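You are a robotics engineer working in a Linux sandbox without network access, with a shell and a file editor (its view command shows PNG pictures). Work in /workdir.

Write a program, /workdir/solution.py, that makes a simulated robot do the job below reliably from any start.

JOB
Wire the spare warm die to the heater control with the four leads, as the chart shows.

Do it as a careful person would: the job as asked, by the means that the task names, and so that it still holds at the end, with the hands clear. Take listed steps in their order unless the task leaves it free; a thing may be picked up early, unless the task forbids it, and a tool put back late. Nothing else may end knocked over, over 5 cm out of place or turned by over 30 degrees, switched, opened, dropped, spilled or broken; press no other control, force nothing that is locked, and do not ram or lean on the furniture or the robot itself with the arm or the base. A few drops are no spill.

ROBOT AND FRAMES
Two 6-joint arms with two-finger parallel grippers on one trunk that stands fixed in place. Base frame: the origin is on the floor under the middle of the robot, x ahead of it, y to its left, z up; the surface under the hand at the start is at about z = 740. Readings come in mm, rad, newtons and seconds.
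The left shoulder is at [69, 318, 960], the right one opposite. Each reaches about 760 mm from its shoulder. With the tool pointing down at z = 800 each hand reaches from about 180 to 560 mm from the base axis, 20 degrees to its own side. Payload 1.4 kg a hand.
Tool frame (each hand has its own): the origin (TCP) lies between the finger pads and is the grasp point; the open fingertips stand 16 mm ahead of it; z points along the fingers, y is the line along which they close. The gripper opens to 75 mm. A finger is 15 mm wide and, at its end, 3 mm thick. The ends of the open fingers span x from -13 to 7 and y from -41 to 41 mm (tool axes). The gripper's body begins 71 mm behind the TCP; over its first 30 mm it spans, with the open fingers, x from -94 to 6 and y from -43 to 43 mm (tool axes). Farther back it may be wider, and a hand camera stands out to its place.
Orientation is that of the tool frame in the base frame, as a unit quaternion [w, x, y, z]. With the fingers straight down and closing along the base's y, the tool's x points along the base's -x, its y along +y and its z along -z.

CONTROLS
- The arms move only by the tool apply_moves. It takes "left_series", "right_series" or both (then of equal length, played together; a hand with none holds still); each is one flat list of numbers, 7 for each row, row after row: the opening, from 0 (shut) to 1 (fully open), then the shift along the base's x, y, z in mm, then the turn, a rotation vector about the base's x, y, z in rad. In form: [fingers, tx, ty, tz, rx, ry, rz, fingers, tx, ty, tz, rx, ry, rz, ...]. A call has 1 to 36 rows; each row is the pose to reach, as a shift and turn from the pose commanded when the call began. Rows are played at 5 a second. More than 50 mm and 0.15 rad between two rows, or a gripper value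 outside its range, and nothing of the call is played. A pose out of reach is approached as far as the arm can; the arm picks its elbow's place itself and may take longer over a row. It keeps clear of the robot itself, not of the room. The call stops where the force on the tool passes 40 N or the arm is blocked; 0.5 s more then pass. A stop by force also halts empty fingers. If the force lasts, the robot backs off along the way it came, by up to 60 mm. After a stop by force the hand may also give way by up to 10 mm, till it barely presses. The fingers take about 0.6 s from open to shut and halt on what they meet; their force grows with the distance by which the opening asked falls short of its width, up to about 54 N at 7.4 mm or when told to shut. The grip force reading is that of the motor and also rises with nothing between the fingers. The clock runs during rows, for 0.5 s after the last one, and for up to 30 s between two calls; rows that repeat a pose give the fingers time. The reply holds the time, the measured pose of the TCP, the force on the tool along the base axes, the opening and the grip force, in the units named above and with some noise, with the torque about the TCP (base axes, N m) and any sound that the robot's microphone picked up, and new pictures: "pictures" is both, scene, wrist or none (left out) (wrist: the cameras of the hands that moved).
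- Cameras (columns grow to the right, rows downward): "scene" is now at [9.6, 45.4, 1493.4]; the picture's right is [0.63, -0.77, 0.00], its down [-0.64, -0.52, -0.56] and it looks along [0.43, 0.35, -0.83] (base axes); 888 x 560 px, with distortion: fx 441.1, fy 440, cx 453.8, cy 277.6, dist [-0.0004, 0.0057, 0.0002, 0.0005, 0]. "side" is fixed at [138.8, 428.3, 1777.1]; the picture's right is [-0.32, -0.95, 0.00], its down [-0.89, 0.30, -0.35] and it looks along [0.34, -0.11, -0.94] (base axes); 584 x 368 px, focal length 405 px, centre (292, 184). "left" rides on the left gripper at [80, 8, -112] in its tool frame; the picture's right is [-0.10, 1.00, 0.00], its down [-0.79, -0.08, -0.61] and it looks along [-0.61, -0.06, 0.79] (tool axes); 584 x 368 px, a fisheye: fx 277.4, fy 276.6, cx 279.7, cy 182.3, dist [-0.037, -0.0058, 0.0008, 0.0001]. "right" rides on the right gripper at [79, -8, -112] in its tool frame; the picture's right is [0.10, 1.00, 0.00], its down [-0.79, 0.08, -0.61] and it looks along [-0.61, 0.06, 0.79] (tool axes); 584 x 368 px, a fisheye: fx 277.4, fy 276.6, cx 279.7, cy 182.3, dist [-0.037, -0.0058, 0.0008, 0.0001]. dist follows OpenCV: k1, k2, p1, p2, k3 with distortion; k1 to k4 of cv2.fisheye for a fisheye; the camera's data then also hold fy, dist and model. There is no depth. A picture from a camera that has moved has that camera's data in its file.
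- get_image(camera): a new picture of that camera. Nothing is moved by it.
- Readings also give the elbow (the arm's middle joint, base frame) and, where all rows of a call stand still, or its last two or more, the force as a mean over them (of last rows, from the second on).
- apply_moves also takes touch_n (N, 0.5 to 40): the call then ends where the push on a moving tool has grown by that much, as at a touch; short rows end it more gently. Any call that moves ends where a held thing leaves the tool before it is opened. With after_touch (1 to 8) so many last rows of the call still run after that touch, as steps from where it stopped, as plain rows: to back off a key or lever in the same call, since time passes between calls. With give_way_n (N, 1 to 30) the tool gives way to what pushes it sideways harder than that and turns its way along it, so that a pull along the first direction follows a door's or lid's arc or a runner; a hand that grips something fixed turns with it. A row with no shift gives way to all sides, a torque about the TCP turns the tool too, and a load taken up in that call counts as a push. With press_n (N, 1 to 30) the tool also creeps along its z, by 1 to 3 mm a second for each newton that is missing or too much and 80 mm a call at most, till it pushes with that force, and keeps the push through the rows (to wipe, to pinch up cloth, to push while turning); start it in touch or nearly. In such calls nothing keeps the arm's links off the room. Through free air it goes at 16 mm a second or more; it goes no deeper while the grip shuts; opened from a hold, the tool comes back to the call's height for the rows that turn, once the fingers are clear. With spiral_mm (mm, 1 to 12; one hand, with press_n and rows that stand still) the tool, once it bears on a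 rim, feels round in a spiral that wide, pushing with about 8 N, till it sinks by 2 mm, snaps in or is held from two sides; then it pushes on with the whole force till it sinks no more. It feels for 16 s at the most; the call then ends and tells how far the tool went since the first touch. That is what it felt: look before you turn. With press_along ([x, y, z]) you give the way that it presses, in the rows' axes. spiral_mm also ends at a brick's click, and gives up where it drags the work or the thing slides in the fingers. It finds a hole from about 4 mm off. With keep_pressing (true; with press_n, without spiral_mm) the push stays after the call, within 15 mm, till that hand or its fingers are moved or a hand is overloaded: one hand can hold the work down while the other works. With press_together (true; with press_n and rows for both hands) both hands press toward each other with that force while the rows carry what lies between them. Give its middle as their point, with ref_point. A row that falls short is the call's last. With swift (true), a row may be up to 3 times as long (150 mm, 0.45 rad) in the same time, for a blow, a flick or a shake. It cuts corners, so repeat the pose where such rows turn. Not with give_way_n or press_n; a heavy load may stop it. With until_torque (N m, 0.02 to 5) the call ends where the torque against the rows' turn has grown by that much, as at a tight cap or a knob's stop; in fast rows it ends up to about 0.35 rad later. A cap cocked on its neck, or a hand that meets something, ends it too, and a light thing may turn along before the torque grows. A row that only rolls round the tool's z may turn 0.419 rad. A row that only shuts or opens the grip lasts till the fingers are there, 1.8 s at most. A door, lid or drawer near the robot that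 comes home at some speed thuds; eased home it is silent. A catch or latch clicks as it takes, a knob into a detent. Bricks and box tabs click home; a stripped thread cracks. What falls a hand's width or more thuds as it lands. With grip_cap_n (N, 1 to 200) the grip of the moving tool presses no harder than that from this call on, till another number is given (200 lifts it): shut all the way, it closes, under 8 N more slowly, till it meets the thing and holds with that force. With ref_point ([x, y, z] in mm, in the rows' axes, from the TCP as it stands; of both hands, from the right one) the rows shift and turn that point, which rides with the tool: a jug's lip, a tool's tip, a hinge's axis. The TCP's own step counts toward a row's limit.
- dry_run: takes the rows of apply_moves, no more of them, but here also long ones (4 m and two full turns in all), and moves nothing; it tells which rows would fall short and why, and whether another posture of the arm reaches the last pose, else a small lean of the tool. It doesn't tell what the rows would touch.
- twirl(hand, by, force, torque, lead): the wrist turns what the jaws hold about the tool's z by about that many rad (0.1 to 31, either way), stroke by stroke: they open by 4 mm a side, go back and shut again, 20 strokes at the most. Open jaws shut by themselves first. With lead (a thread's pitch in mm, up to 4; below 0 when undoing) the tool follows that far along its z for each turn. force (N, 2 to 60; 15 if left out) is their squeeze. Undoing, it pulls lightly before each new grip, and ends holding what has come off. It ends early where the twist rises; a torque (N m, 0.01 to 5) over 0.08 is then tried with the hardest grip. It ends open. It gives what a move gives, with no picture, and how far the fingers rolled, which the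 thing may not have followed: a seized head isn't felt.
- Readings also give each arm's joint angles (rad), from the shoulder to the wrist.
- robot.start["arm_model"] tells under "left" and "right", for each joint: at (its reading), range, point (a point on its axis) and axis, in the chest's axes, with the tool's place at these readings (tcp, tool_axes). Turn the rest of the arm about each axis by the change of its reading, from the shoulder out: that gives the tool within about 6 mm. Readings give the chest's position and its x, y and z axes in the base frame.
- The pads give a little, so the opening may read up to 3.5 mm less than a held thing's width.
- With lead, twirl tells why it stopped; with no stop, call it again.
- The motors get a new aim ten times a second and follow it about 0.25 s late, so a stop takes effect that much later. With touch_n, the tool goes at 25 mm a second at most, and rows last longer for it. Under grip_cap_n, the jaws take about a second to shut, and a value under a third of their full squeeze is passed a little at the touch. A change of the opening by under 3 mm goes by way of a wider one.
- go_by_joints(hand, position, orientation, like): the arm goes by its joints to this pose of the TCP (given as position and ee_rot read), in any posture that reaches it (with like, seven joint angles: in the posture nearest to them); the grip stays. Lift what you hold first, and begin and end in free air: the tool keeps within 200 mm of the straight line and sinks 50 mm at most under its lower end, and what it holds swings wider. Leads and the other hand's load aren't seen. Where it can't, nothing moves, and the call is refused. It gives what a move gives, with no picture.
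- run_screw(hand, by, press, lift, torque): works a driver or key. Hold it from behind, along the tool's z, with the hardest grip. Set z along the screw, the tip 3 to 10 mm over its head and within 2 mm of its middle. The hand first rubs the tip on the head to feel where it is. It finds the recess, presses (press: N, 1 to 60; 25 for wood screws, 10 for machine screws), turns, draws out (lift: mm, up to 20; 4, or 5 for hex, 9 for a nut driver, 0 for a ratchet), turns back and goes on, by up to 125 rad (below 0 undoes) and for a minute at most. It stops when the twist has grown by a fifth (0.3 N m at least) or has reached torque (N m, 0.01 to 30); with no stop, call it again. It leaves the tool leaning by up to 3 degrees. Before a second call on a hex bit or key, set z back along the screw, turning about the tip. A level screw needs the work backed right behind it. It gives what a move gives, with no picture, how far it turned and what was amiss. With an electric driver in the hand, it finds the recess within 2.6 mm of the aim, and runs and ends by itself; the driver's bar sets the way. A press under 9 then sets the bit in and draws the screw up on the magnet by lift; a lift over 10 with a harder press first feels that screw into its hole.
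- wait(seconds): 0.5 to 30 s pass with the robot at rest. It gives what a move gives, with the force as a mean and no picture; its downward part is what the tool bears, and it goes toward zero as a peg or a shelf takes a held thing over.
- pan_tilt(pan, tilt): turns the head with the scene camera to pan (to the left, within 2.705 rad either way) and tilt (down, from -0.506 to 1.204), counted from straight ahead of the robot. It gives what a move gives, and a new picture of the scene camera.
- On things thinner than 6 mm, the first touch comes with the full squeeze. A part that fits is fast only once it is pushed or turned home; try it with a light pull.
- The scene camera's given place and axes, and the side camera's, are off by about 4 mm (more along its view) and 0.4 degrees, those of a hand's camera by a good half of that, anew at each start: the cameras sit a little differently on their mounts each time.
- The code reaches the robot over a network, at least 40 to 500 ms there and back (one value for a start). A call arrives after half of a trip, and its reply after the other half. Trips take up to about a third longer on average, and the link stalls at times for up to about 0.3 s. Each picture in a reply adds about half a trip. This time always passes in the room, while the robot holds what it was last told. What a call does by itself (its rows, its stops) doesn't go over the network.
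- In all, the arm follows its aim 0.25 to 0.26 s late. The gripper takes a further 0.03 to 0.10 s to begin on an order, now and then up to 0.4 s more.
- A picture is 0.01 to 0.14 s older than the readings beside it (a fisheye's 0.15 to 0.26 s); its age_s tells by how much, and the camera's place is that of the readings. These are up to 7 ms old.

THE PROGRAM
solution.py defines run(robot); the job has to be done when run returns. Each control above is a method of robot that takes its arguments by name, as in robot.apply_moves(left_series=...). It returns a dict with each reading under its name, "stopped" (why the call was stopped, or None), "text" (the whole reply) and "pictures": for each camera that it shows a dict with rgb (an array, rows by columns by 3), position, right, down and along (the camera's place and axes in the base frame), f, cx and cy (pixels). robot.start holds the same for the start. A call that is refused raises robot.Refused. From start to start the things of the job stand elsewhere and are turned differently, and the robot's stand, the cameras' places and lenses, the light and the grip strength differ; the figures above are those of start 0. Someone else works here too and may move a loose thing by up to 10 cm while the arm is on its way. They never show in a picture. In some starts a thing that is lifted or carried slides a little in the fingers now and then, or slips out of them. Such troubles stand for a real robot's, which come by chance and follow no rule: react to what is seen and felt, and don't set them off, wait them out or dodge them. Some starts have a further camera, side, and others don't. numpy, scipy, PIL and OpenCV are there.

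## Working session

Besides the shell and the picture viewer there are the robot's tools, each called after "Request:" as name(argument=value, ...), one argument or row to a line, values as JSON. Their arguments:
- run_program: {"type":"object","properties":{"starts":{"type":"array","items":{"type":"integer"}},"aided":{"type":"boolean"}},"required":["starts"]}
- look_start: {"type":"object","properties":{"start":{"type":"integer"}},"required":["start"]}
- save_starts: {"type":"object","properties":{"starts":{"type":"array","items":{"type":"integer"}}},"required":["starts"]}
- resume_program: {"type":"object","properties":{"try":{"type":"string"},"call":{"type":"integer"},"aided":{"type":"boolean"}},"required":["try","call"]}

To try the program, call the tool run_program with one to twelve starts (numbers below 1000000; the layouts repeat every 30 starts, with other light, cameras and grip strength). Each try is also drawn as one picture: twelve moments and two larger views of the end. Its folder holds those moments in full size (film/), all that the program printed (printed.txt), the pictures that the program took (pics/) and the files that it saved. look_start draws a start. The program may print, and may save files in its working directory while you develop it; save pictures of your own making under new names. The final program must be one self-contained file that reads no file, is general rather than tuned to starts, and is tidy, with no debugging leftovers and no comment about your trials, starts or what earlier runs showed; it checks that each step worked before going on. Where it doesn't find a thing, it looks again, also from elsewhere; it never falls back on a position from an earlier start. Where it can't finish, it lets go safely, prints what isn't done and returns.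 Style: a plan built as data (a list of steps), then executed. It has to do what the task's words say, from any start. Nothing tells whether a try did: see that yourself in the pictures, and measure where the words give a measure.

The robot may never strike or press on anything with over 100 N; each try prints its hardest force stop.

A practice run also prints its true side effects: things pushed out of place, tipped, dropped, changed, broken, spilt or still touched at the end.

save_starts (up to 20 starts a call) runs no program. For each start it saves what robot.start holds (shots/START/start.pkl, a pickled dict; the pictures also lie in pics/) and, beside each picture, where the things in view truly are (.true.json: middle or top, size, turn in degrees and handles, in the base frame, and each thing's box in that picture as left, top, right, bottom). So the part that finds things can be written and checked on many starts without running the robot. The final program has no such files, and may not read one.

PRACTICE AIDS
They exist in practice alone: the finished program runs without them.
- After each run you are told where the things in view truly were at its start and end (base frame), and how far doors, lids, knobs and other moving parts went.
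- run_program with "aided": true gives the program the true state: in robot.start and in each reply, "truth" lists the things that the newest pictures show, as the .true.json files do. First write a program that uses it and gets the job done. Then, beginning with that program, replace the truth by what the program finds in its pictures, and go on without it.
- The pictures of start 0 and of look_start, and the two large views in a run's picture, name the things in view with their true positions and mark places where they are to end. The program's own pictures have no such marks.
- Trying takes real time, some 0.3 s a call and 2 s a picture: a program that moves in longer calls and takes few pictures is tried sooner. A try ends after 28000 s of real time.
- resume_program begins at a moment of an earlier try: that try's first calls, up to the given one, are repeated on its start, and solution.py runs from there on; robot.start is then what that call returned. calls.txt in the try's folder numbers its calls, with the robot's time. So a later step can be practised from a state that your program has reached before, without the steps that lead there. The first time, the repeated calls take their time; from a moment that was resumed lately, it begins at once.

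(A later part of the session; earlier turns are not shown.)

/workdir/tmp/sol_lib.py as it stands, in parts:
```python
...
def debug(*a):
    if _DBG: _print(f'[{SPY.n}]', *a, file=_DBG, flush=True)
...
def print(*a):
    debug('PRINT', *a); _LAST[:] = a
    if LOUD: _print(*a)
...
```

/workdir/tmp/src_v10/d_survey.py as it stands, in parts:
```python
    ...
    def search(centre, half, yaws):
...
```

View /workdir/runs/048_start315/film.png

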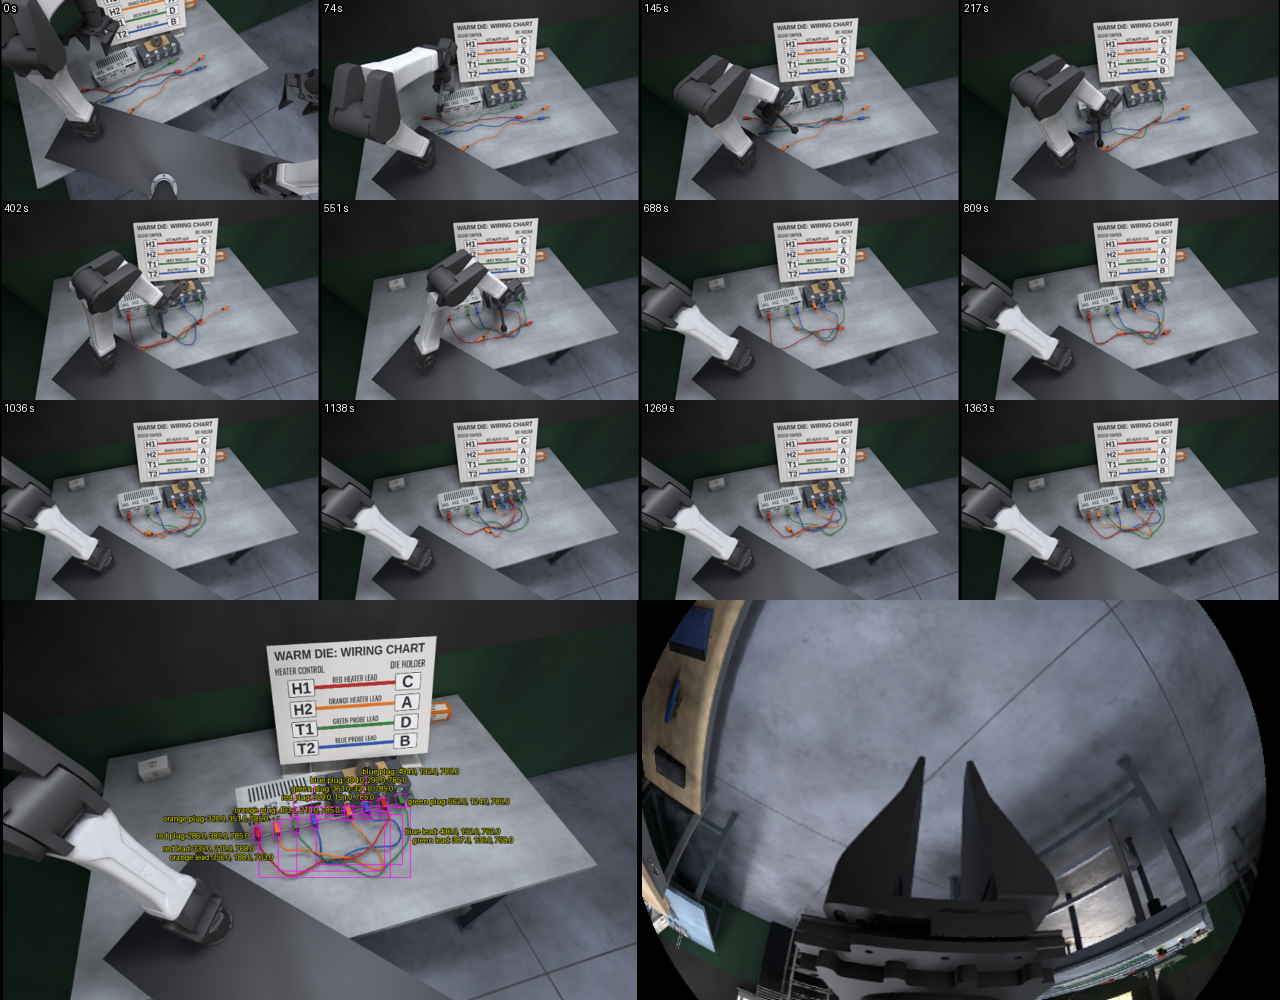

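Request:
run_program(
  starts=[324,325,326,327,328,329,330,331,332,333,334,335],
  aided=false,
)

```text
start 324: the program ran to its end; ended at 1151 s after 671 calls; force stops 0; side effects: none; picture: runs/049_start324/film.png
truly, at the start (base frame, mm): red lead middle [452.0, 140.0, 743.0]; red plug middle [254.0, 274.0, 747.0], turned -17.0 degrees; red plug middle [652.0, 7.0, 747.0], turned -80.0 degrees; orange lead middle [335.0, 50.0, 743.0]; orange plug middle [197.0, 246.0, 747.0], turned 152.0 degrees; orange plug middle [475.0, -145.0, 747.0], turned -93.0 degrees; green lead middle [359.0, 314.0, 743.0]; green plug middle [196.0, 504.0, 747.0], turned 132.0 degrees; green plug middle [535.0, 137.0, 747.0], turned -46.0 degrees; blue lead middle [347.0, 146.0, 743.0]; blue plug middle [197.0, 344.0, 747.0], turned -108.0 degrees; blue plug middle [517.0, -40.0, 747.0], turned -112.0 degrees; wiring chart middle [516.0, 469.0, 903.0], turned -46.0 degrees
truly, at the end (base frame, mm): red lead middle [345.0, 210.0, 761.0]; red plug middle [286.0, 385.0, 785.0], turned -45.0 degrees; red plug middle [521.0, 150.0, 785.0], turned -146.0 degrees; orange lead middle [302.0, 198.0, 767.0]; orange plug middle [320.0, 351.0, 786.0], turned 135.0 degrees; orange plug middle [453.0, 218.0, 784.0], turned -130.0 degrees; green lead middle [379.0, 189.0, 764.0]; green plug middle [361.0, 324.0, 785.0], turned -44.0 degrees; green plug middle [562.0, 124.0, 785.0], turned 2.0 degrees; blue lead middle [344.0, 154.0, 763.0]; blue plug middle [395.0, 291.0, 785.0], turned -86.0 degrees; blue plug middle [494.0, 192.0, 785.0], turned -70.0 degrees
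Could not plug in the orange lead: it is put off
All four leads are plugged in as the chart shows.

start 325: the program ran to its end; ended at 921 s after 480 calls; force stops 0; side effects: none; picture: runs/049_start325/film.png
truly, at the start (base frame, mm): red lead middle [488.0, 132.0, 743.0]; red plug middle [296.0, 275.0, 747.0], turned -179.0 degrees; red plug middle [681.0, -10.0, 747.0], turned -83.0 degrees; orange lead middle [512.0, 19.0, 743.0]; orange plug middle [341.0, 188.0, 747.0], turned -82.0 degrees; orange plug middle [686.0, -147.0, 747.0], turned 154.0 degrees; green lead middle [414.0, 241.0, 744.0]; green plug middle [275.0, 449.0, 747.0], turned -54.0 degrees; green plug middle [556.0, 36.0, 747.0], turned -4.0 degrees; blue lead middle [418.0, 84.0, 743.0]; blue plug middle [244.0, 262.0, 747.0], turned 114.0 degrees; blue plug middle [592.0, -94.0, 747.0], turned -32.0 degrees
truly, at the end (base frame, mm): red lead middle [415.0, 130.0, 762.0]; red plug middle [357.0, 314.0, 785.0], turned 114.0 degrees; red plug middle [591.0, 80.0, 784.0], turned 146.0 degrees; orange lead middle [363.0, 139.0, 762.0]; orange plug middle [391.0, 281.0, 785.0], turned -64.0 degrees; orange plug middle [524.0, 148.0, 785.0], turned -141.0 degrees; green lead middle [445.0, 103.0, 764.0]; green plug middle [432.0, 254.0, 785.0], turned -91.0 degrees; green plug middle [633.0, 53.0, 785.0], turned -44.0 degrees; blue lead middle [421.0, 73.0, 763.0]; blue plug middle [466.0, 220.0, 785.0], turned 23.0 degrees; blue plug middle [565.0, 121.0, 785.0], turned -57.0 degrees
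Setback: the orange lead is not properly in the fingers
All four leads are plugged in as the chart shows.

start 326: the program ran to its end; ended at 837 s after 392 calls; force stops 0; side effects: none; picture: runs/049_start326/film.png
truly, at the start (base frame, mm): red lead middle [488.0, 275.0, 743.0]; red plug middle [466.0, 516.0, 747.0], turned -99.0 degrees; red plug middle [546.0, 43.0, 747.0], turned -75.0 degrees; orange lead middle [379.0, 254.0, 744.0]; orange plug middle [330.0, 487.0, 747.0], turned -177.0 degrees; orange plug middle [431.0, 23.0, 747.0], turned -160.0 degrees; green lead middle [489.0, 406.0, 743.0]; green plug middle [455.0, 654.0, 747.0], turned 72.0 degrees; green plug middle [504.0, 157.0, 747.0], turned 96.0 degrees; blue lead middle [375.0, 327.0, 743.0]; blue plug middle [373.0, 577.0, 747.0], turned 69.0 degrees; blue plug middle [377.0, 77.0, 747.0], turned -65.0 degrees
truly, at the end (base frame, mm): red lead middle [433.0, 349.0, 760.0]; red plug middle [525.0, 520.0, 785.0], turned 171.0 degrees; red plug middle [525.0, 188.0, 785.0], turned -126.0 degrees; orange lead middle [406.0, 378.0, 759.0]; orange plug middle [525.0, 472.0, 785.0], turned -149.0 degrees; orange plug middle [525.0, 284.0, 785.0], turned 159.0 degrees; green lead middle [427.0, 293.0, 765.0]; green plug middle [535.0, 424.0, 785.0], turned -135.0 degrees; green plug middle [535.0, 140.0, 785.0], turned 31.0 degrees; blue lead middle [399.0, 305.0, 763.0]; blue plug middle [535.0, 376.0, 785.0], turned -171.0 degrees; blue plug middle [535.0, 236.0, 785.0], turned -178.0 degrees
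Setback: there is no room for the hand at the red lead
All four leads are plugged in as the chart shows.

start 327: the program ran to its end; ended at 776 s after 399 calls; force stops 0; side effects: none; picture: runs/049_start327/film.png
truly, at the start (base frame, mm): red lead middle [482.0, 210.0, 743.0]; red plug middle [439.0, 446.0, 747.0], turned 140.0 degrees; red plug middle [528.0, -25.0, 747.0], turned -126.0 degrees; orange lead middle [332.0, 209.0, 743.0]; orange plug middle [314.0, 448.0, 747.0], turned 121.0 degrees; orange plug middle [351.0, -30.0, 747.0], turned -124.0 degrees; green lead middle [488.0, 302.0, 744.0]; green plug middle [495.0, 552.0, 747.0], turned -94.0 degrees; green plug middle [500.0, 52.0, 747.0], turned 61.0 degrees; blue lead middle [481.0, 443.0, 743.0]; blue plug middle [440.0, 690.0, 747.0], turned 77.0 degrees; blue plug middle [520.0, 196.0, 747.0], turned -62.0 degrees
truly, at the end (base frame, mm): red lead middle [435.0, 347.0, 760.0]; red plug middle [525.0, 520.0, 785.0], turned 114.0 degrees; red plug middle [525.0, 188.0, 785.0], turned 135.0 degrees; orange lead middle [405.0, 379.0, 763.0]; orange plug middle [525.0, 472.0, 784.0], turned 161.0 degrees; orange plug middle [525.0, 284.0, 784.0], turned 159.0 degrees; green lead middle [420.0, 295.0, 762.0]; green plug middle [535.0, 424.0, 785.0], turned -105.0 degrees; green plug middle [535.0, 140.0, 785.0], turned 125.0 degrees; blue lead middle [400.0, 309.0, 763.0]; blue plug middle [535.0, 376.0, 785.0], turned -166.0 degrees; blue plug middle [535.0, 236.0, 785.0], turned 65.0 degrees
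All four leads are plugged in as the chart shows.

start 328: the program ran to its end; ended at 908 s after 533 calls; force stops 0; side effects: none; picture: runs/049_start328/film.png
truly, at the start (base frame, mm): red lead middle [558.0, 108.0, 743.0]; red plug middle [389.0, 278.0, 747.0], turned 173.0 degrees; red plug middle [728.0, -61.0, 747.0], turned -92.0 degrees; orange lead middle [445.0, -47.0, 743.0]; orange plug middle [294.0, 140.0, 747.0], turned 156.0 degrees; orange plug middle [596.0, -233.0, 747.0], turned -90.0 degrees; green lead middle [401.0, 266.0, 743.0]; green plug middle [262.0, 475.0, 747.0], turned -176.0 degrees; green plug middle [567.0, 78.0, 747.0], turned -107.0 degrees; blue lead middle [366.0, 108.0, 743.0]; blue plug middle [202.0, 297.0, 747.0], turned 109.0 degrees; blue plug middle [529.0, -81.0, 747.0], turned -30.0 degrees; wiring chart middle [651.0, 351.0, 903.0], turned -48.0 degrees
truly, at the end (base frame, mm): red lead middle [407.0, 134.0, 767.0]; red plug middle [357.0, 314.0, 785.0], turned 107.0 degrees; red plug middle [592.0, 80.0, 785.0], turned 136.0 degrees; orange lead middle [373.0, 129.0, 764.0]; orange plug middle [391.0, 280.0, 785.0], turned -1.0 degrees; orange plug middle [524.0, 148.0, 785.0], turned -173.0 degrees; green lead middle [451.0, 73.0, 761.0]; green plug middle [432.0, 254.0, 785.0], turned -123.0 degrees; green plug middle [633.0, 53.0, 785.0], turned 136.0 degrees; blue lead middle [418.0, 76.0, 762.0]; blue plug middle [466.0, 220.0, 785.0], turned -118.0 degrees; blue plug middle [565.0, 121.0, 785.0], turned -93.0 degrees
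All four leads are plugged in as the chart shows.

start 329: the program ran to its end; ended at 746 s after 447 calls; force stops 0; side effects: none; picture: runs/049_start329/film.png
truly, at the start (base frame, mm): red lead middle [513.0, 76.0, 743.0]; red plug middle [331.0, 233.0, 747.0], turned -57.0 degrees; red plug middle [705.0, -68.0, 747.0], turned 163.0 degrees; orange lead middle [355.0, 41.0, 743.0]; orange plug middle [208.0, 230.0, 747.0], turned 155.0 degrees; orange plug middle [503.0, -148.0, 747.0], turned -91.0 degrees; green lead middle [444.0, 161.0, 743.0]; green plug middle [251.0, 319.0, 747.0], turned 107.0 degrees; green plug middle [637.0, 2.0, 747.0], turned -35.0 degrees; blue lead middle [325.0, 219.0, 745.0]; blue plug middle [203.0, 435.0, 747.0], turned -175.0 degrees; blue plug middle [481.0, 20.0, 747.0], turned 144.0 degrees; wiring chart middle [644.0, 357.0, 903.0], turned -42.0 degrees
truly, at the end (base frame, mm): red lead middle [409.0, 133.0, 759.0]; red plug middle [357.0, 314.0, 785.0], turned 18.0 degrees; red plug middle [591.0, 80.0, 784.0], turned 163.0 degrees; orange lead middle [374.0, 128.0, 762.0]; orange plug middle [391.0, 281.0, 785.0], turned -31.0 degrees; orange plug middle [524.0, 148.0, 785.0], turned -85.0 degrees; green lead middle [443.0, 117.0, 760.0]; green plug middle [432.0, 254.0, 785.0], turned -67.0 degrees; green plug middle [633.0, 53.0, 785.0], turned 135.0 degrees; blue lead middle [414.0, 86.0, 763.0]; blue plug middle [466.0, 220.0, 785.0], turned -96.0 degrees; blue plug middle [565.0, 121.0, 785.0], turned -133.0 degrees
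Setback: the arm did not get where it was sent
All four leads are plugged in as the chart shows.

start 330: the program ran to its end; ended at 754 s after 436 calls; force stops 0; side effects: none; picture: runs/049_start330/film.png
truly, at the start (base frame, mm): red lead middle [403.0, 276.0, 743.0]; red plug middle [426.0, 515.0, 747.0], turned 123.0 degrees; red plug middle [382.0, 37.0, 747.0], turned -142.0 degrees; orange lead middle [301.0, 295.0, 743.0]; orange plug middle [279.0, 534.0, 747.0], turned 122.0 degrees; orange plug middle [325.0, 57.0, 747.0], turned -123.0 degrees; green lead middle [502.0, 299.0, 743.0]; green plug middle [500.0, 549.0, 747.0], turned 82.0 degrees; green plug middle [502.0, 49.0, 747.0], turned -85.0 degrees; blue lead middle [521.0, 434.0, 743.0]; blue plug middle [524.0, 684.0, 747.0], turned 59.0 degrees; blue plug middle [523.0, 183.0, 747.0], turned -87.0 degrees
truly, at the end (base frame, mm): red lead middle [432.0, 357.0, 760.0]; red plug middle [525.0, 520.0, 785.0], turned 119.0 degrees; red plug middle [524.0, 189.0, 784.0], turned 119.0 degrees; orange lead middle [406.0, 380.0, 759.0]; orange plug middle [525.0, 472.0, 784.0], turned -172.0 degrees; orange plug middle [524.0, 284.0, 784.0], turned 180.0 degrees; green lead middle [427.0, 276.0, 762.0]; green plug middle [535.0, 424.0, 785.0], turned -90.0 degrees; green plug middle [535.0, 140.0, 785.0], turned 90.0 degrees; blue lead middle [477.0, 345.0, 761.0]; blue plug middle [535.0, 376.0, 785.0], turned -142.0 degrees; blue plug middle [535.0, 236.0, 785.0], turned -90.0 degrees
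Setback: the green lead is not properly in the fingers
All four leads are plugged in as the chart shows.

start 331: the program ran to its end; ended at 916 s after 521 calls; force stops 0; side effects: none; picture: runs/049_start331/film.png
truly, at the start (base frame, mm): red lead middle [402.0, 376.0, 744.0]; red plug middle [345.0, 607.0, 747.0], turned 122.0 degrees; red plug middle [445.0, 142.0, 747.0], turned -178.0 degrees; orange lead middle [321.0, 238.0, 743.0]; orange plug middle [294.0, 476.0, 747.0], turned 124.0 degrees; orange plug middle [351.0, 0.0, 747.0], turned -122.0 degrees; green lead middle [518.0, 255.0, 744.0]; green plug middle [475.0, 505.0, 747.0], turned -93.0 degrees; green plug middle [593.0, 19.0, 747.0], turned -126.0 degrees; blue lead middle [415.0, 415.0, 745.0]; blue plug middle [424.0, 663.0, 747.0], turned 17.0 degrees; blue plug middle [381.0, 171.0, 747.0], turned -101.0 degrees
truly, at the end (base frame, mm): red lead middle [439.0, 346.0, 765.0]; red plug middle [524.0, 520.0, 785.0], turned 175.0 degrees; red plug middle [525.0, 188.0, 785.0], turned -129.0 degrees; orange lead middle [406.0, 380.0, 760.0]; orange plug middle [524.0, 472.0, 785.0], turned -180.0 degrees; orange plug middle [524.0, 284.0, 784.0], turned -179.0 degrees; green lead middle [419.0, 281.0, 760.0]; green plug middle [534.0, 424.0, 785.0], turned -77.0 degrees; green plug middle [534.0, 140.0, 785.0], turned 95.0 degrees; blue lead middle [413.0, 330.0, 765.0]; blue plug middle [535.0, 376.0, 785.0], turned -85.0 degrees; blue plug middle [535.0, 236.0, 785.0], turned 49.0 degrees
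All four leads are plugged in as the chart shows.

start 332: the program ran to its end; ended at 825 s after 449 calls; force stops 0; side effects: none; picture: runs/049_start332/film.png
truly, at the start (base frame, mm): red lead middle [454.0, 267.0, 743.0]; red plug middle [432.0, 506.0, 747.0], turned 134.0 degrees; red plug middle [479.0, 29.0, 747.0], turned -131.0 degrees; orange lead middle [319.0, 275.0, 743.0]; orange plug middle [318.0, 515.0, 747.0], turned 117.0 degrees; orange plug middle [322.0, 36.0, 747.0], turned -129.0 degrees; green lead middle [646.0, 237.0, 743.0]; green plug middle [647.0, 492.0, 747.0], turned -94.0 degrees; green plug middle [603.0, -6.0, 747.0], turned 18.0 degrees; blue lead middle [376.0, 442.0, 743.0]; blue plug middle [368.0, 692.0, 747.0], turned 69.0 degrees; blue plug middle [383.0, 192.0, 747.0], turned -69.0 degrees
truly, at the end (base frame, mm): red lead middle [431.0, 356.0, 764.0]; red plug middle [524.0, 520.0, 785.0], turned 129.0 degrees; red plug middle [524.0, 189.0, 785.0], turned 171.0 degrees; orange lead middle [404.0, 379.0, 762.0]; orange plug middle [524.0, 472.0, 785.0], turned 176.0 degrees; orange plug middle [524.0, 284.0, 783.0], turned 174.0 degrees; green lead middle [419.0, 283.0, 757.0]; green plug middle [535.0, 424.0, 785.0], turned -90.0 degrees; green plug middle [535.0, 140.0, 785.0], turned 90.0 degrees; blue lead middle [401.0, 318.0, 759.0]; blue plug middle [535.0, 376.0, 785.0], turned -140.0 degrees; blue plug middle [535.0, 236.0, 785.0], turned 122.0 degrees
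Setback: the green lead is not properly in the fingers
Could not plug in the green lead: it is put off
Setback: the green plug does not sit well in the fingers
All four leads are plugged in as the chart shows.

start 333: the program ran to its end; ended at 805 s after 472 calls; force stops 1, the hardest at 40 N; side effects: none; picture: runs/049_start333/film.png
truly, at the start (base frame, mm): red lead middle [374.0, 188.0, 743.0]; red plug middle [212.0, 365.0, 747.0], turned 171.0 degrees; red plug middle [537.0, 13.0, 747.0], turned -94.0 degrees; orange lead middle [393.0, -8.0, 743.0]; orange plug middle [238.0, 174.0, 747.0], turned 157.0 degrees; orange plug middle [550.0, -189.0, 747.0], turned -88.0 degrees; green lead middle [437.0, 236.0, 743.0]; green plug middle [274.0, 425.0, 747.0], turned 169.0 degrees; green plug middle [614.0, 59.0, 747.0], turned -46.0 degrees; blue lead middle [382.0, 74.0, 743.0]; blue plug middle [200.0, 246.0, 747.0], turned 114.0 degrees; blue plug middle [563.0, -99.0, 747.0], turned -25.0 degrees; wiring chart middle [611.0, 403.0, 903.0], turned -51.0 degrees
truly, at the end (base frame, mm): red lead middle [410.0, 133.0, 757.0]; red plug middle [357.0, 314.0, 785.0], turned -120.0 degrees; red plug middle [592.0, 79.0, 784.0], turned 150.0 degrees; orange lead middle [373.0, 129.0, 762.0]; orange plug middle [391.0, 281.0, 785.0], turned -85.0 degrees; orange plug middle [524.0, 147.0, 785.0], turned -168.0 degrees; green lead middle [444.0, 79.0, 761.0]; green plug middle [432.0, 254.0, 785.0], turned 123.0 degrees; green plug middle [632.0, 52.0, 785.0], turned 135.0 degrees; blue lead middle [420.0, 74.0, 761.0]; blue plug middle [466.0, 220.0, 785.0], turned 162.0 degrees; blue plug middle [565.0, 121.0,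 785.0], turned 163.0 degrees
Setback: the blue lead is not properly in the fingers
All four leads are plugged in as the chart shows.

start 334: the program ran to its end; ended at 620 s after 350 calls; force stops 0; side effects: none; picture: runs/049_start334/film.png
truly, at the start (base frame, mm): red lead middle [484.0, 416.0, 744.0]; red plug middle [533.0, 650.0, 747.0], turned 89.0 degrees; red plug middle [433.0, 181.0, 747.0], turned -103.0 degrees; orange lead middle [314.0, 239.0, 743.0]; orange plug middle [289.0, 478.0, 747.0], turned 123.0 degrees; orange plug middle [341.0, 1.0, 747.0], turned -123.0 degrees; green lead middle [456.0, 299.0, 744.0]; green plug middle [398.0, 540.0, 747.0], turned 117.0 degrees; green plug middle [485.0, 56.0, 747.0], turned -87.0 degrees; blue lead middle [436.0, 402.0, 743.0]; blue plug middle [468.0, 646.0, 747.0], turned 62.0 degrees; blue plug middle [386.0, 158.0, 747.0], turned -95.0 degrees
truly, at the end (base frame, mm): red lead middle [434.0, 355.0, 758.0]; red plug middle [525.0, 520.0, 785.0], turned -103.0 degrees; red plug middle [525.0, 188.0, 785.0], turned -142.0 degrees; orange lead middle [405.0, 380.0, 761.0]; orange plug middle [524.0, 473.0, 784.0], turned 114.0 degrees; orange plug middle [525.0, 284.0, 784.0], turned -173.0 degrees; green lead middle [419.0, 281.0, 761.0]; green plug middle [535.0, 424.0, 785.0], turned -130.0 degrees; green plug middle [535.0, 140.0, 785.0], turned 163.0 degrees; blue lead middle [400.0, 314.0, 761.0]; blue plug middle [535.0, 376.0, 785.0], turned -165.0 degrees; blue plug middle [535.0, 236.0, 785.0], turned 173.0 degrees
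All four leads are plugged in as the chart shows.

start 335: the program ran to its end; ended at 803 s after 450 calls; force stops 0; side effects: none; picture: runs/049_start335/film.png
truly, at the start (base frame, mm): red lead middle [512.0, 228.0, 743.0]; red plug middle [515.0, 468.0, 747.0], turned 128.0 degrees; red plug middle [510.0, -11.0, 747.0], turned -138.0 degrees; orange lead middle [308.0, 334.0, 743.0]; orange plug middle [338.0, 572.0, 747.0], turned 110.0 degrees; orange plug middle [278.0, 96.0, 747.0], turned -136.0 degrees; green lead middle [458.0, 398.0, 743.0]; green plug middle [450.0, 647.0, 747.0], turned 80.0 degrees; green plug middle [465.0, 148.0, 747.0], turned -83.0 degrees; blue lead middle [414.0, 487.0, 743.0]; blue plug middle [443.0, 735.0, 747.0], turned 61.0 degrees; blue plug middle [384.0, 239.0, 747.0], turned -78.0 degrees
truly, at the end (base frame, mm): red lead middle [434.0, 355.0, 757.0]; red plug middle [525.0, 520.0, 784.0], turned 152.0 degrees; red plug middle [524.0, 188.0, 784.0], turned 179.0 degrees; orange lead middle [405.0, 379.0, 762.0]; orange plug middle [525.0, 472.0, 784.0], turned -179.0 degrees; orange plug middle [525.0, 284.0, 785.0], turned 176.0 degrees; green lead middle [420.0, 285.0, 761.0]; green plug middle [535.0, 424.0, 785.0], turned -136.0 degrees; green plug middle [535.0, 140.0, 785.0], turned -120.0 degrees; blue lead middle [400.0, 310.0, 760.0]; blue plug middle [535.0, 376.0, 785.0], turned -112.0 degrees; blue plug middle [535.0, 236.0, 785.0], turned 94.0 degrees
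Setback: the blue plug does not sit well in the fingers
All four leads are plugged in as the chart shows.
```

Request:
run_program(
  starts=[336,337,338,339,340,341],
  aided=false,
)

```text
start 336: the program ran to its end; ended at 648 s after 362 calls; force stops 0; side effects: none; picture: runs/050_start336/film.png
truly, at the start (base frame, mm): red lead middle [474.0, 293.0, 743.0]; red plug middle [517.0, 528.0, 747.0], turned 119.0 degrees; red plug middle [434.0, 56.0, 747.0], turned -147.0 degrees; orange lead middle [393.0, 191.0, 743.0]; orange plug middle [364.0, 428.0, 747.0], turned 124.0 degrees; orange plug middle [424.0, -47.0, 747.0], turned -122.0 degrees; green lead middle [513.0, 393.0, 743.0]; green plug middle [539.0, 642.0, 747.0], turned 124.0 degrees; green plug middle [517.0, 143.0, 747.0], turned 113.0 degrees; blue lead middle [511.0, 485.0, 744.0]; blue plug middle [506.0, 735.0, 747.0], turned 103.0 degrees; blue plug middle [526.0, 236.0, 747.0], turned -53.0 degrees
truly, at the end (base frame, mm): red lead middle [434.0, 348.0, 759.0]; red plug middle [525.0, 520.0, 785.0], turned 136.0 degrees; red plug middle [525.0, 188.0, 785.0], turned 154.0 degrees; orange lead middle [405.0, 375.0, 762.0]; orange plug middle [525.0, 472.0, 785.0], turned 160.0 degrees; orange plug middle [524.0, 284.0, 784.0], turned 153.0 degrees; green lead middle [422.0, 293.0, 761.0]; green plug middle [535.0, 424.0, 785.0], turned -94.0 degrees; green plug middle [535.0, 140.0, 785.0], turned -106.0 degrees; blue lead middle [400.0, 307.0, 762.0]; blue plug middle [535.0, 376.0, 785.0], turned -94.0 degrees; blue plug middle [535.0, 236.0, 785.0], turned 101.0 degrees
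All four leads are plugged in as the chart shows.

start 337: the program ran to its end; ended at 814 s after 430 calls; force stops 0; side effects: none; picture: runs/050_start337/film.png
truly, at the start (base frame, mm): red lead middle [422.0, 266.0, 743.0]; red plug middle [440.0, 504.0, 747.0], turned 121.0 degrees; red plug middle [405.0, 26.0, 747.0], turned -141.0 degrees; orange lead middle [469.0, 165.0, 743.0]; orange plug middle [515.0, 400.0, 747.0], turned 104.0 degrees; orange plug middle [424.0, -71.0, 747.0], turned -140.0 degrees; green lead middle [509.0, 273.0, 744.0]; green plug middle [525.0, 521.0, 747.0], turned -96.0 degrees; green plug middle [478.0, 23.0, 747.0], turned 38.0 degrees; blue lead middle [407.0, 426.0, 743.0]; blue plug middle [421.0, 676.0, 747.0], turned 64.0 degrees; blue plug middle [390.0, 177.0, 747.0], turned -75.0 degrees
truly, at the end (base frame, mm): red lead middle [429.0, 347.0, 763.0]; red plug middle [525.0, 520.0, 785.0], turned 95.0 degrees; red plug middle [524.0, 188.0, 784.0], turned 178.0 degrees; orange lead middle [420.0, 348.0, 762.0]; orange plug middle [525.0, 472.0, 785.0], turned 90.0 degrees; orange plug middle [525.0, 284.0, 785.0], turned 116.0 degrees; green lead middle [420.0, 291.0, 763.0]; green plug middle [535.0, 424.0, 785.0], turned 148.0 degrees; green plug middle [535.0, 140.0, 785.0], turned 129.0 degrees; blue lead middle [400.0, 303.0, 761.0]; blue plug middle [535.0, 376.0, 785.0], turned -173.0 degrees; blue plug middle [535.0, 236.0, 785.0], turned 176.0 degrees
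All four leads are plugged in as the chart shows.

start 338: the program ran to its end; ended at 872 s after 442 calls; force stops 0; side effects: none; picture: runs/050_start338/film.png
truly, at the start (base frame, mm): red lead middle [532.0, 181.0, 743.0]; red plug middle [518.0, 423.0, 747.0], turned -74.0 degrees; red plug middle [596.0, -50.0, 747.0], turned 108.0 degrees; orange lead middle [336.0, 242.0, 743.0]; orange plug middle [360.0, 481.0, 747.0], turned 111.0 degrees; orange plug middle [314.0, 4.0, 747.0], turned -135.0 degrees; green lead middle [478.0, 397.0, 743.0]; green plug middle [458.0, 646.0, 747.0], turned 83.0 degrees; green plug middle [498.0, 147.0, 747.0], turned -80.0 degrees; blue lead middle [452.0, 277.0, 743.0]; blue plug middle [401.0, 522.0, 747.0], turned 79.0 degrees; blue plug middle [502.0, 32.0, 747.0], turned -59.0 degrees
truly, at the end (base frame, mm): red lead middle [428.0, 358.0, 759.0]; red plug middle [524.0, 520.0, 784.0], turned 90.0 degrees; red plug middle [524.0, 188.0, 784.0], turned 9.0 degrees; orange lead middle [407.0, 370.0, 760.0]; orange plug middle [525.0, 472.0, 785.0], turned 152.0 degrees; orange plug middle [525.0, 284.0, 784.0], turned -178.0 degrees; green lead middle [425.0, 294.0, 760.0]; green plug middle [535.0, 424.0, 785.0], turned -105.0 degrees; green plug middle [535.0, 140.0, 785.0], turned 93.0 degrees; blue lead middle [402.0, 321.0, 761.0]; blue plug middle [535.0, 376.0, 785.0], turned -94.0 degrees; blue plug middle [535.0, 236.0, 785.0], turned -140.0 degrees
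Setback: the red lead is not properly in the fingers
All four leads are plugged in as the chart shows.

start 339: the program ran to its end; ended at 683 s after 375 calls; force stops 0; side effects: none; picture: runs/050_start339/film.png
truly, at the start (base frame, mm): red lead middle [463.0, 396.0, 745.0]; red plug middle [446.0, 633.0, 747.0], turned -177.0 degrees; red plug middle [511.0, 163.0, 748.0], turned -160.0 degrees; orange lead middle [322.0, 390.0, 743.0]; orange plug middle [353.0, 628.0, 747.0], turned 110.0 degrees; orange plug middle [293.0, 152.0, 747.0], turned -136.0 degrees; green lead middle [486.0, 325.0, 744.0]; green plug middle [523.0, 567.0, 747.0], turned 29.0 degrees; green plug middle [475.0, 80.0, 747.0], turned -11.0 degrees; blue lead middle [365.0, 273.0, 743.0]; blue plug middle [376.0, 523.0, 747.0], turned 65.0 degrees; blue plug middle [352.0, 24.0, 747.0], turned -74.0 degrees
truly, at the end (base frame, mm): red lead middle [432.0, 355.0, 760.0]; red plug middle [524.0, 519.0, 785.0], turned -155.0 degrees; red plug middle [525.0, 188.0, 785.0], turned 115.0 degrees; orange lead middle [405.0, 378.0, 761.0]; orange plug middle [525.0, 472.0, 784.0], turned 161.0 degrees; orange plug middle [525.0, 284.0, 784.0], turned 167.0 degrees; green lead middle [439.0, 289.0, 764.0]; green plug middle [535.0, 424.0, 785.0], turned 108.0 degrees; green plug middle [535.0, 140.0, 785.0], turned 98.0 degrees; blue lead middle [400.0, 304.0, 761.0]; blue plug middle [535.0, 376.0, 785.0], turned -131.0 degrees; blue plug middle [535.0, 236.0, 785.0], turned 138.0 degrees
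All four leads are plugged in as the chart shows.

start 340: the program ran to its end; ended at 841 s after 452 calls; force stops 0; side effects: none; picture: runs/050_start340/film.png
truly, at the start (base frame, mm): red lead middle [501.0, 411.0, 744.0]; red plug middle [537.0, 647.0, 747.0], turned 116.0 degrees; red plug middle [468.0, 174.0, 747.0], turned 72.0 degrees; orange lead middle [306.0, 295.0, 743.0]; orange plug middle [313.0, 535.0, 747.0], turned 115.0 degrees; orange plug middle [299.0, 56.0, 747.0], turned -131.0 degrees; green lead middle [478.0, 271.0, 750.0]; green plug middle [528.0, 515.0, 747.0], turned -9.0 degrees; green plug middle [441.0, 24.0, 747.0], turned -6.0 degrees; blue lead middle [406.0, 478.0, 743.0]; blue plug middle [430.0, 727.0, 747.0], turned 62.0 degrees; blue plug middle [381.0, 230.0, 747.0], turned -77.0 degrees
truly, at the end (base frame, mm): red lead middle [432.0, 350.0, 760.0]; red plug middle [524.0, 520.0, 784.0], turned -167.0 degrees; red plug middle [525.0, 188.0, 785.0], turned -135.0 degrees; orange lead middle [405.0, 380.0, 762.0]; orange plug middle [525.0, 472.0, 784.0], turned -178.0 degrees; orange plug middle [525.0, 284.0, 785.0], turned 147.0 degrees; green lead middle [428.0, 284.0, 764.0]; green plug middle [535.0, 424.0, 785.0], turned -90.0 degrees; green plug middle [535.0, 140.0, 785.0], turned 90.0 degrees; blue lead middle [400.0, 308.0, 761.0]; blue plug middle [535.0, 376.0, 785.0], turned -158.0 degrees; blue plug middle [535.0, 236.0, 785.0], turned 138.0 degrees
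All four leads are plugged in as the chart shows.

start 341: the program ran to its end; ended at 955 s after 493 calls; force stops 0; side effects: none; picture: runs/050_start341/film.png
truly, at the start (base frame, mm): red lead middle [446.0, 413.0, 744.0]; red plug middle [449.0, 653.0, 747.0], turned -44.0 degrees; red plug middle [453.0, 174.0, 747.0], turned -91.0 degrees; orange lead middle [460.0, 185.0, 743.0]; orange plug middle [464.0, 425.0, 747.0], turned 116.0 degrees; orange plug middle [459.0, -55.0, 747.0], turned -129.0 degrees; green lead middle [521.0, 305.0, 743.0]; green plug middle [519.0, 555.0, 747.0], turned 78.0 degrees; green plug middle [521.0, 55.0, 747.0], turned -85.0 degrees; blue lead middle [435.0, 448.0, 743.0]; blue plug middle [490.0, 692.0, 747.0], turned 55.0 degrees; blue plug middle [379.0, 205.0, 747.0], turned -84.0 degrees
truly, at the end (base frame, mm): red lead middle [432.0, 351.0, 764.0]; red plug middle [524.0, 519.0, 784.0], turned -117.0 degrees; red plug middle [525.0, 188.0, 785.0], turned -115.0 degrees; orange lead middle [403.0, 363.0, 762.0]; orange plug middle [524.0, 471.0, 785.0], turned 94.0 degrees; orange plug middle [523.0, 284.0, 785.0], turned -77.0 degrees; green lead middle [421.0, 273.0, 761.0]; green plug middle [535.0, 424.0, 785.0], turned 144.0 degrees; green plug middle [535.0, 140.0, 785.0], turned 101.0 degrees; blue lead middle [399.0, 321.0, 770.0]; blue plug middle [535.0, 376.0, 785.0], turned -116.0 degrees; blue plug middle [535.0, 236.0, 785.0], turned -90.0 degrees
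Setback: the green lead is not properly in the fingers
All four leads are plugged in as the chart shows.
```

```bash
cd /workdir; cmp solution.py runs/050_start341/solution.py && cmp solution.py runs/048_start312/solution.py && echo same; ls runs/050_start341/pics | tail -8; python3 - <<'E'
import glob,cv2,numpy as np
ims=[]
for d in sorted(glob.glob('runs/04[89]_start3*')+glob.glob('runs/050_start3*')):
    f=sorted(glob.glob(d+'/pics/*scene*.png'))[-1]; im=cv2.imread(f)[60:400,230:660]; im=cv2.resize(im,(330,261),interpolation=cv2.INTER_AREA)
    cv2.putText(im,d[-3:],(4,16),0,.55,(0,255,255),1); ims.append(im)
cv2.imwrite('tmp/ends.png',np.vstack([np.hstack(ims[i:i+6]) for i in range(0,30,6)])); print(len(ims))
E
grep -h Setback runs/04[89]_start3*/printed.txt runs/050_start3*/printed.txt | sed -E 's/(red|green|blue|orange) //' | sort | uniq -c; grep -lE "not properly|not sit well" runs/04[89]_start3*/printed.txt runs/050_start3*/printed.txt | wc -l; grep -n "snapped" src/f_arm.py
```

```text
same
502_left.json
502_left.png
505_left.json
505_left.png
514_left.json
514_left.png
538_scene.json
538_scene.png
30
      1 Setback: the arm did not get where it was sent
      8 Setback: the lead is not properly in the fingers
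      4 Setback: the lead is not where it was
      6 Setback: the plug does not sit well in the fingers
      7 Setback: there is no room for the hand at the lead
10
18:        self.aim, self.opening, self.snapped = self.reading, min(self.width, FULL_OPENING), False
95:            self.snapped |= "snap" in reply["text"]
```

View /workdir/tmp/ends.png

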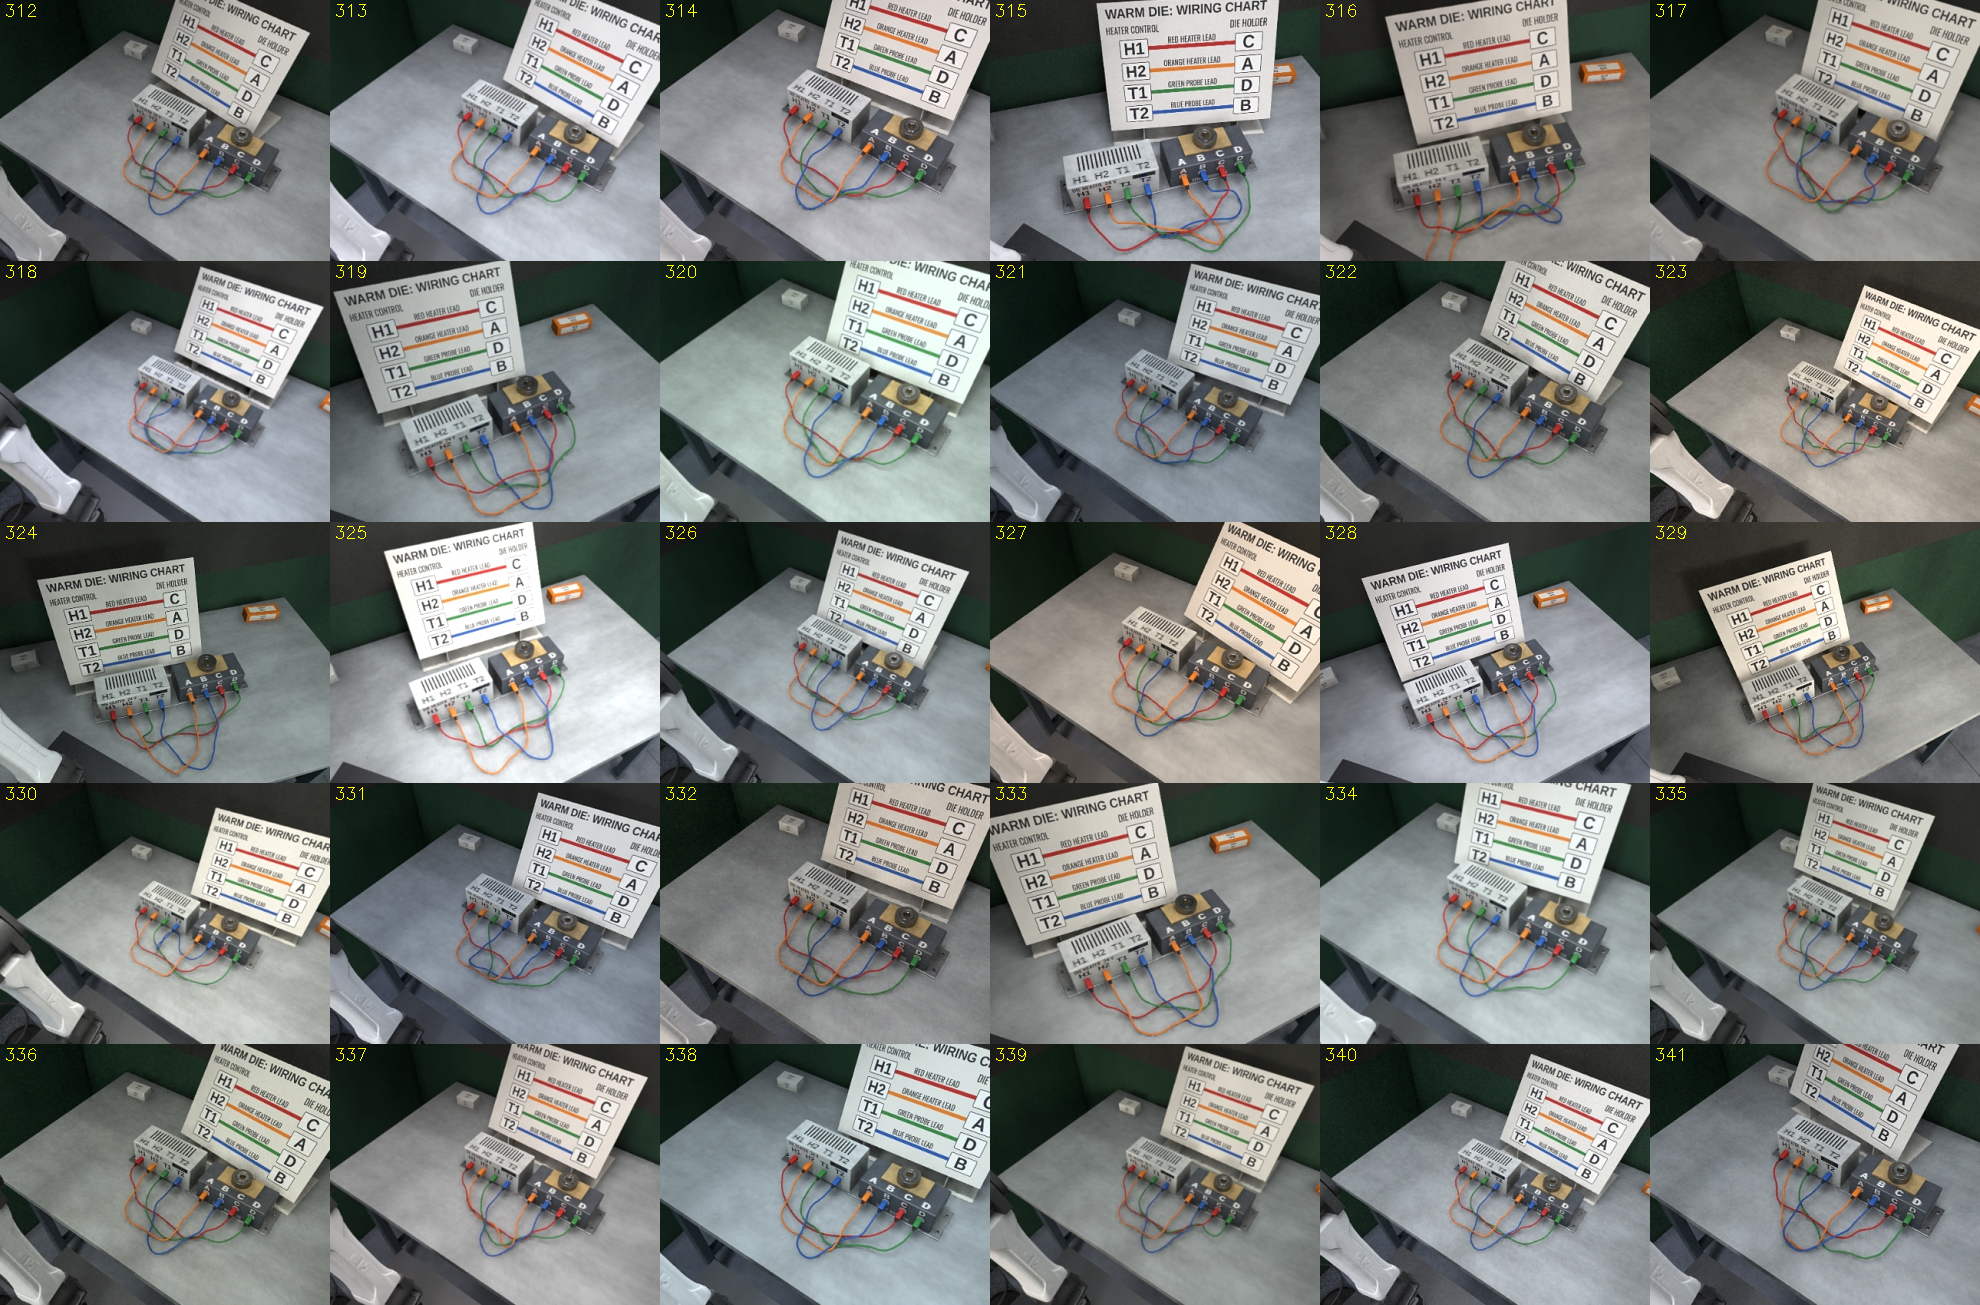

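```bash
cd /workdir; ls runs/050_start341/pics/*.png | sed 's/.*\///' | tail -32 | tr '\n' ' '; python3 - <<'E'
import re,glob,collections
# where a short plug truly stood in earlier aided runs right after its snap, in the straight placement
c=collections.Counter()
for f in glob.glob('runs/03[4-9]_*/debug.txt')+glob.glob('runs/04[0-4]_*/debug.txt'):
    L=open(f).read().split('\n')
    for i,l in enumerate(L):
        if 'heard' in l.lower() and 'snap' in l:
            for k in L[i+1:i+2]:
                m=re.search(r'push .*\(\[(\d+)\.0, (\d+)\.0',k)
                if m and 518<int(m.group(1))<528 and min(abs(int(m.group(2))-y) for y in (520,472,284,188))<3: c[int(m.group(1))]+=1
print(sorted(c.items()))
E
grep -h -i "snap\|pop" runs/044_start241/debug.txt | cut -c1-170 | head -4
```

```text
290_left.png 304_left.png 325_scene.png 329_left.png 330_left.png 347_scene.png 351_left.png 352_left.png 355_left.png 358_left.png 370_left.png 388_scene.png 391_left.png 392_left.png 393_left.png 396_left.png 407_left.png 440_scene.png 443_left.png 444_left.png 458_scene.png 461_left.png 462_left.png 475_scene.png 478_left.png 479_left.png 497_scene.png 501_left.png 502_left.png 505_left.png 514_left.png 538_scene.png [(523, 4), (524, 29), (525, 57)]
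[84]    .. heard: snap
[124]    .. heard: snap
[168]    .. heard: snap
[334]    .. heard: snap
```

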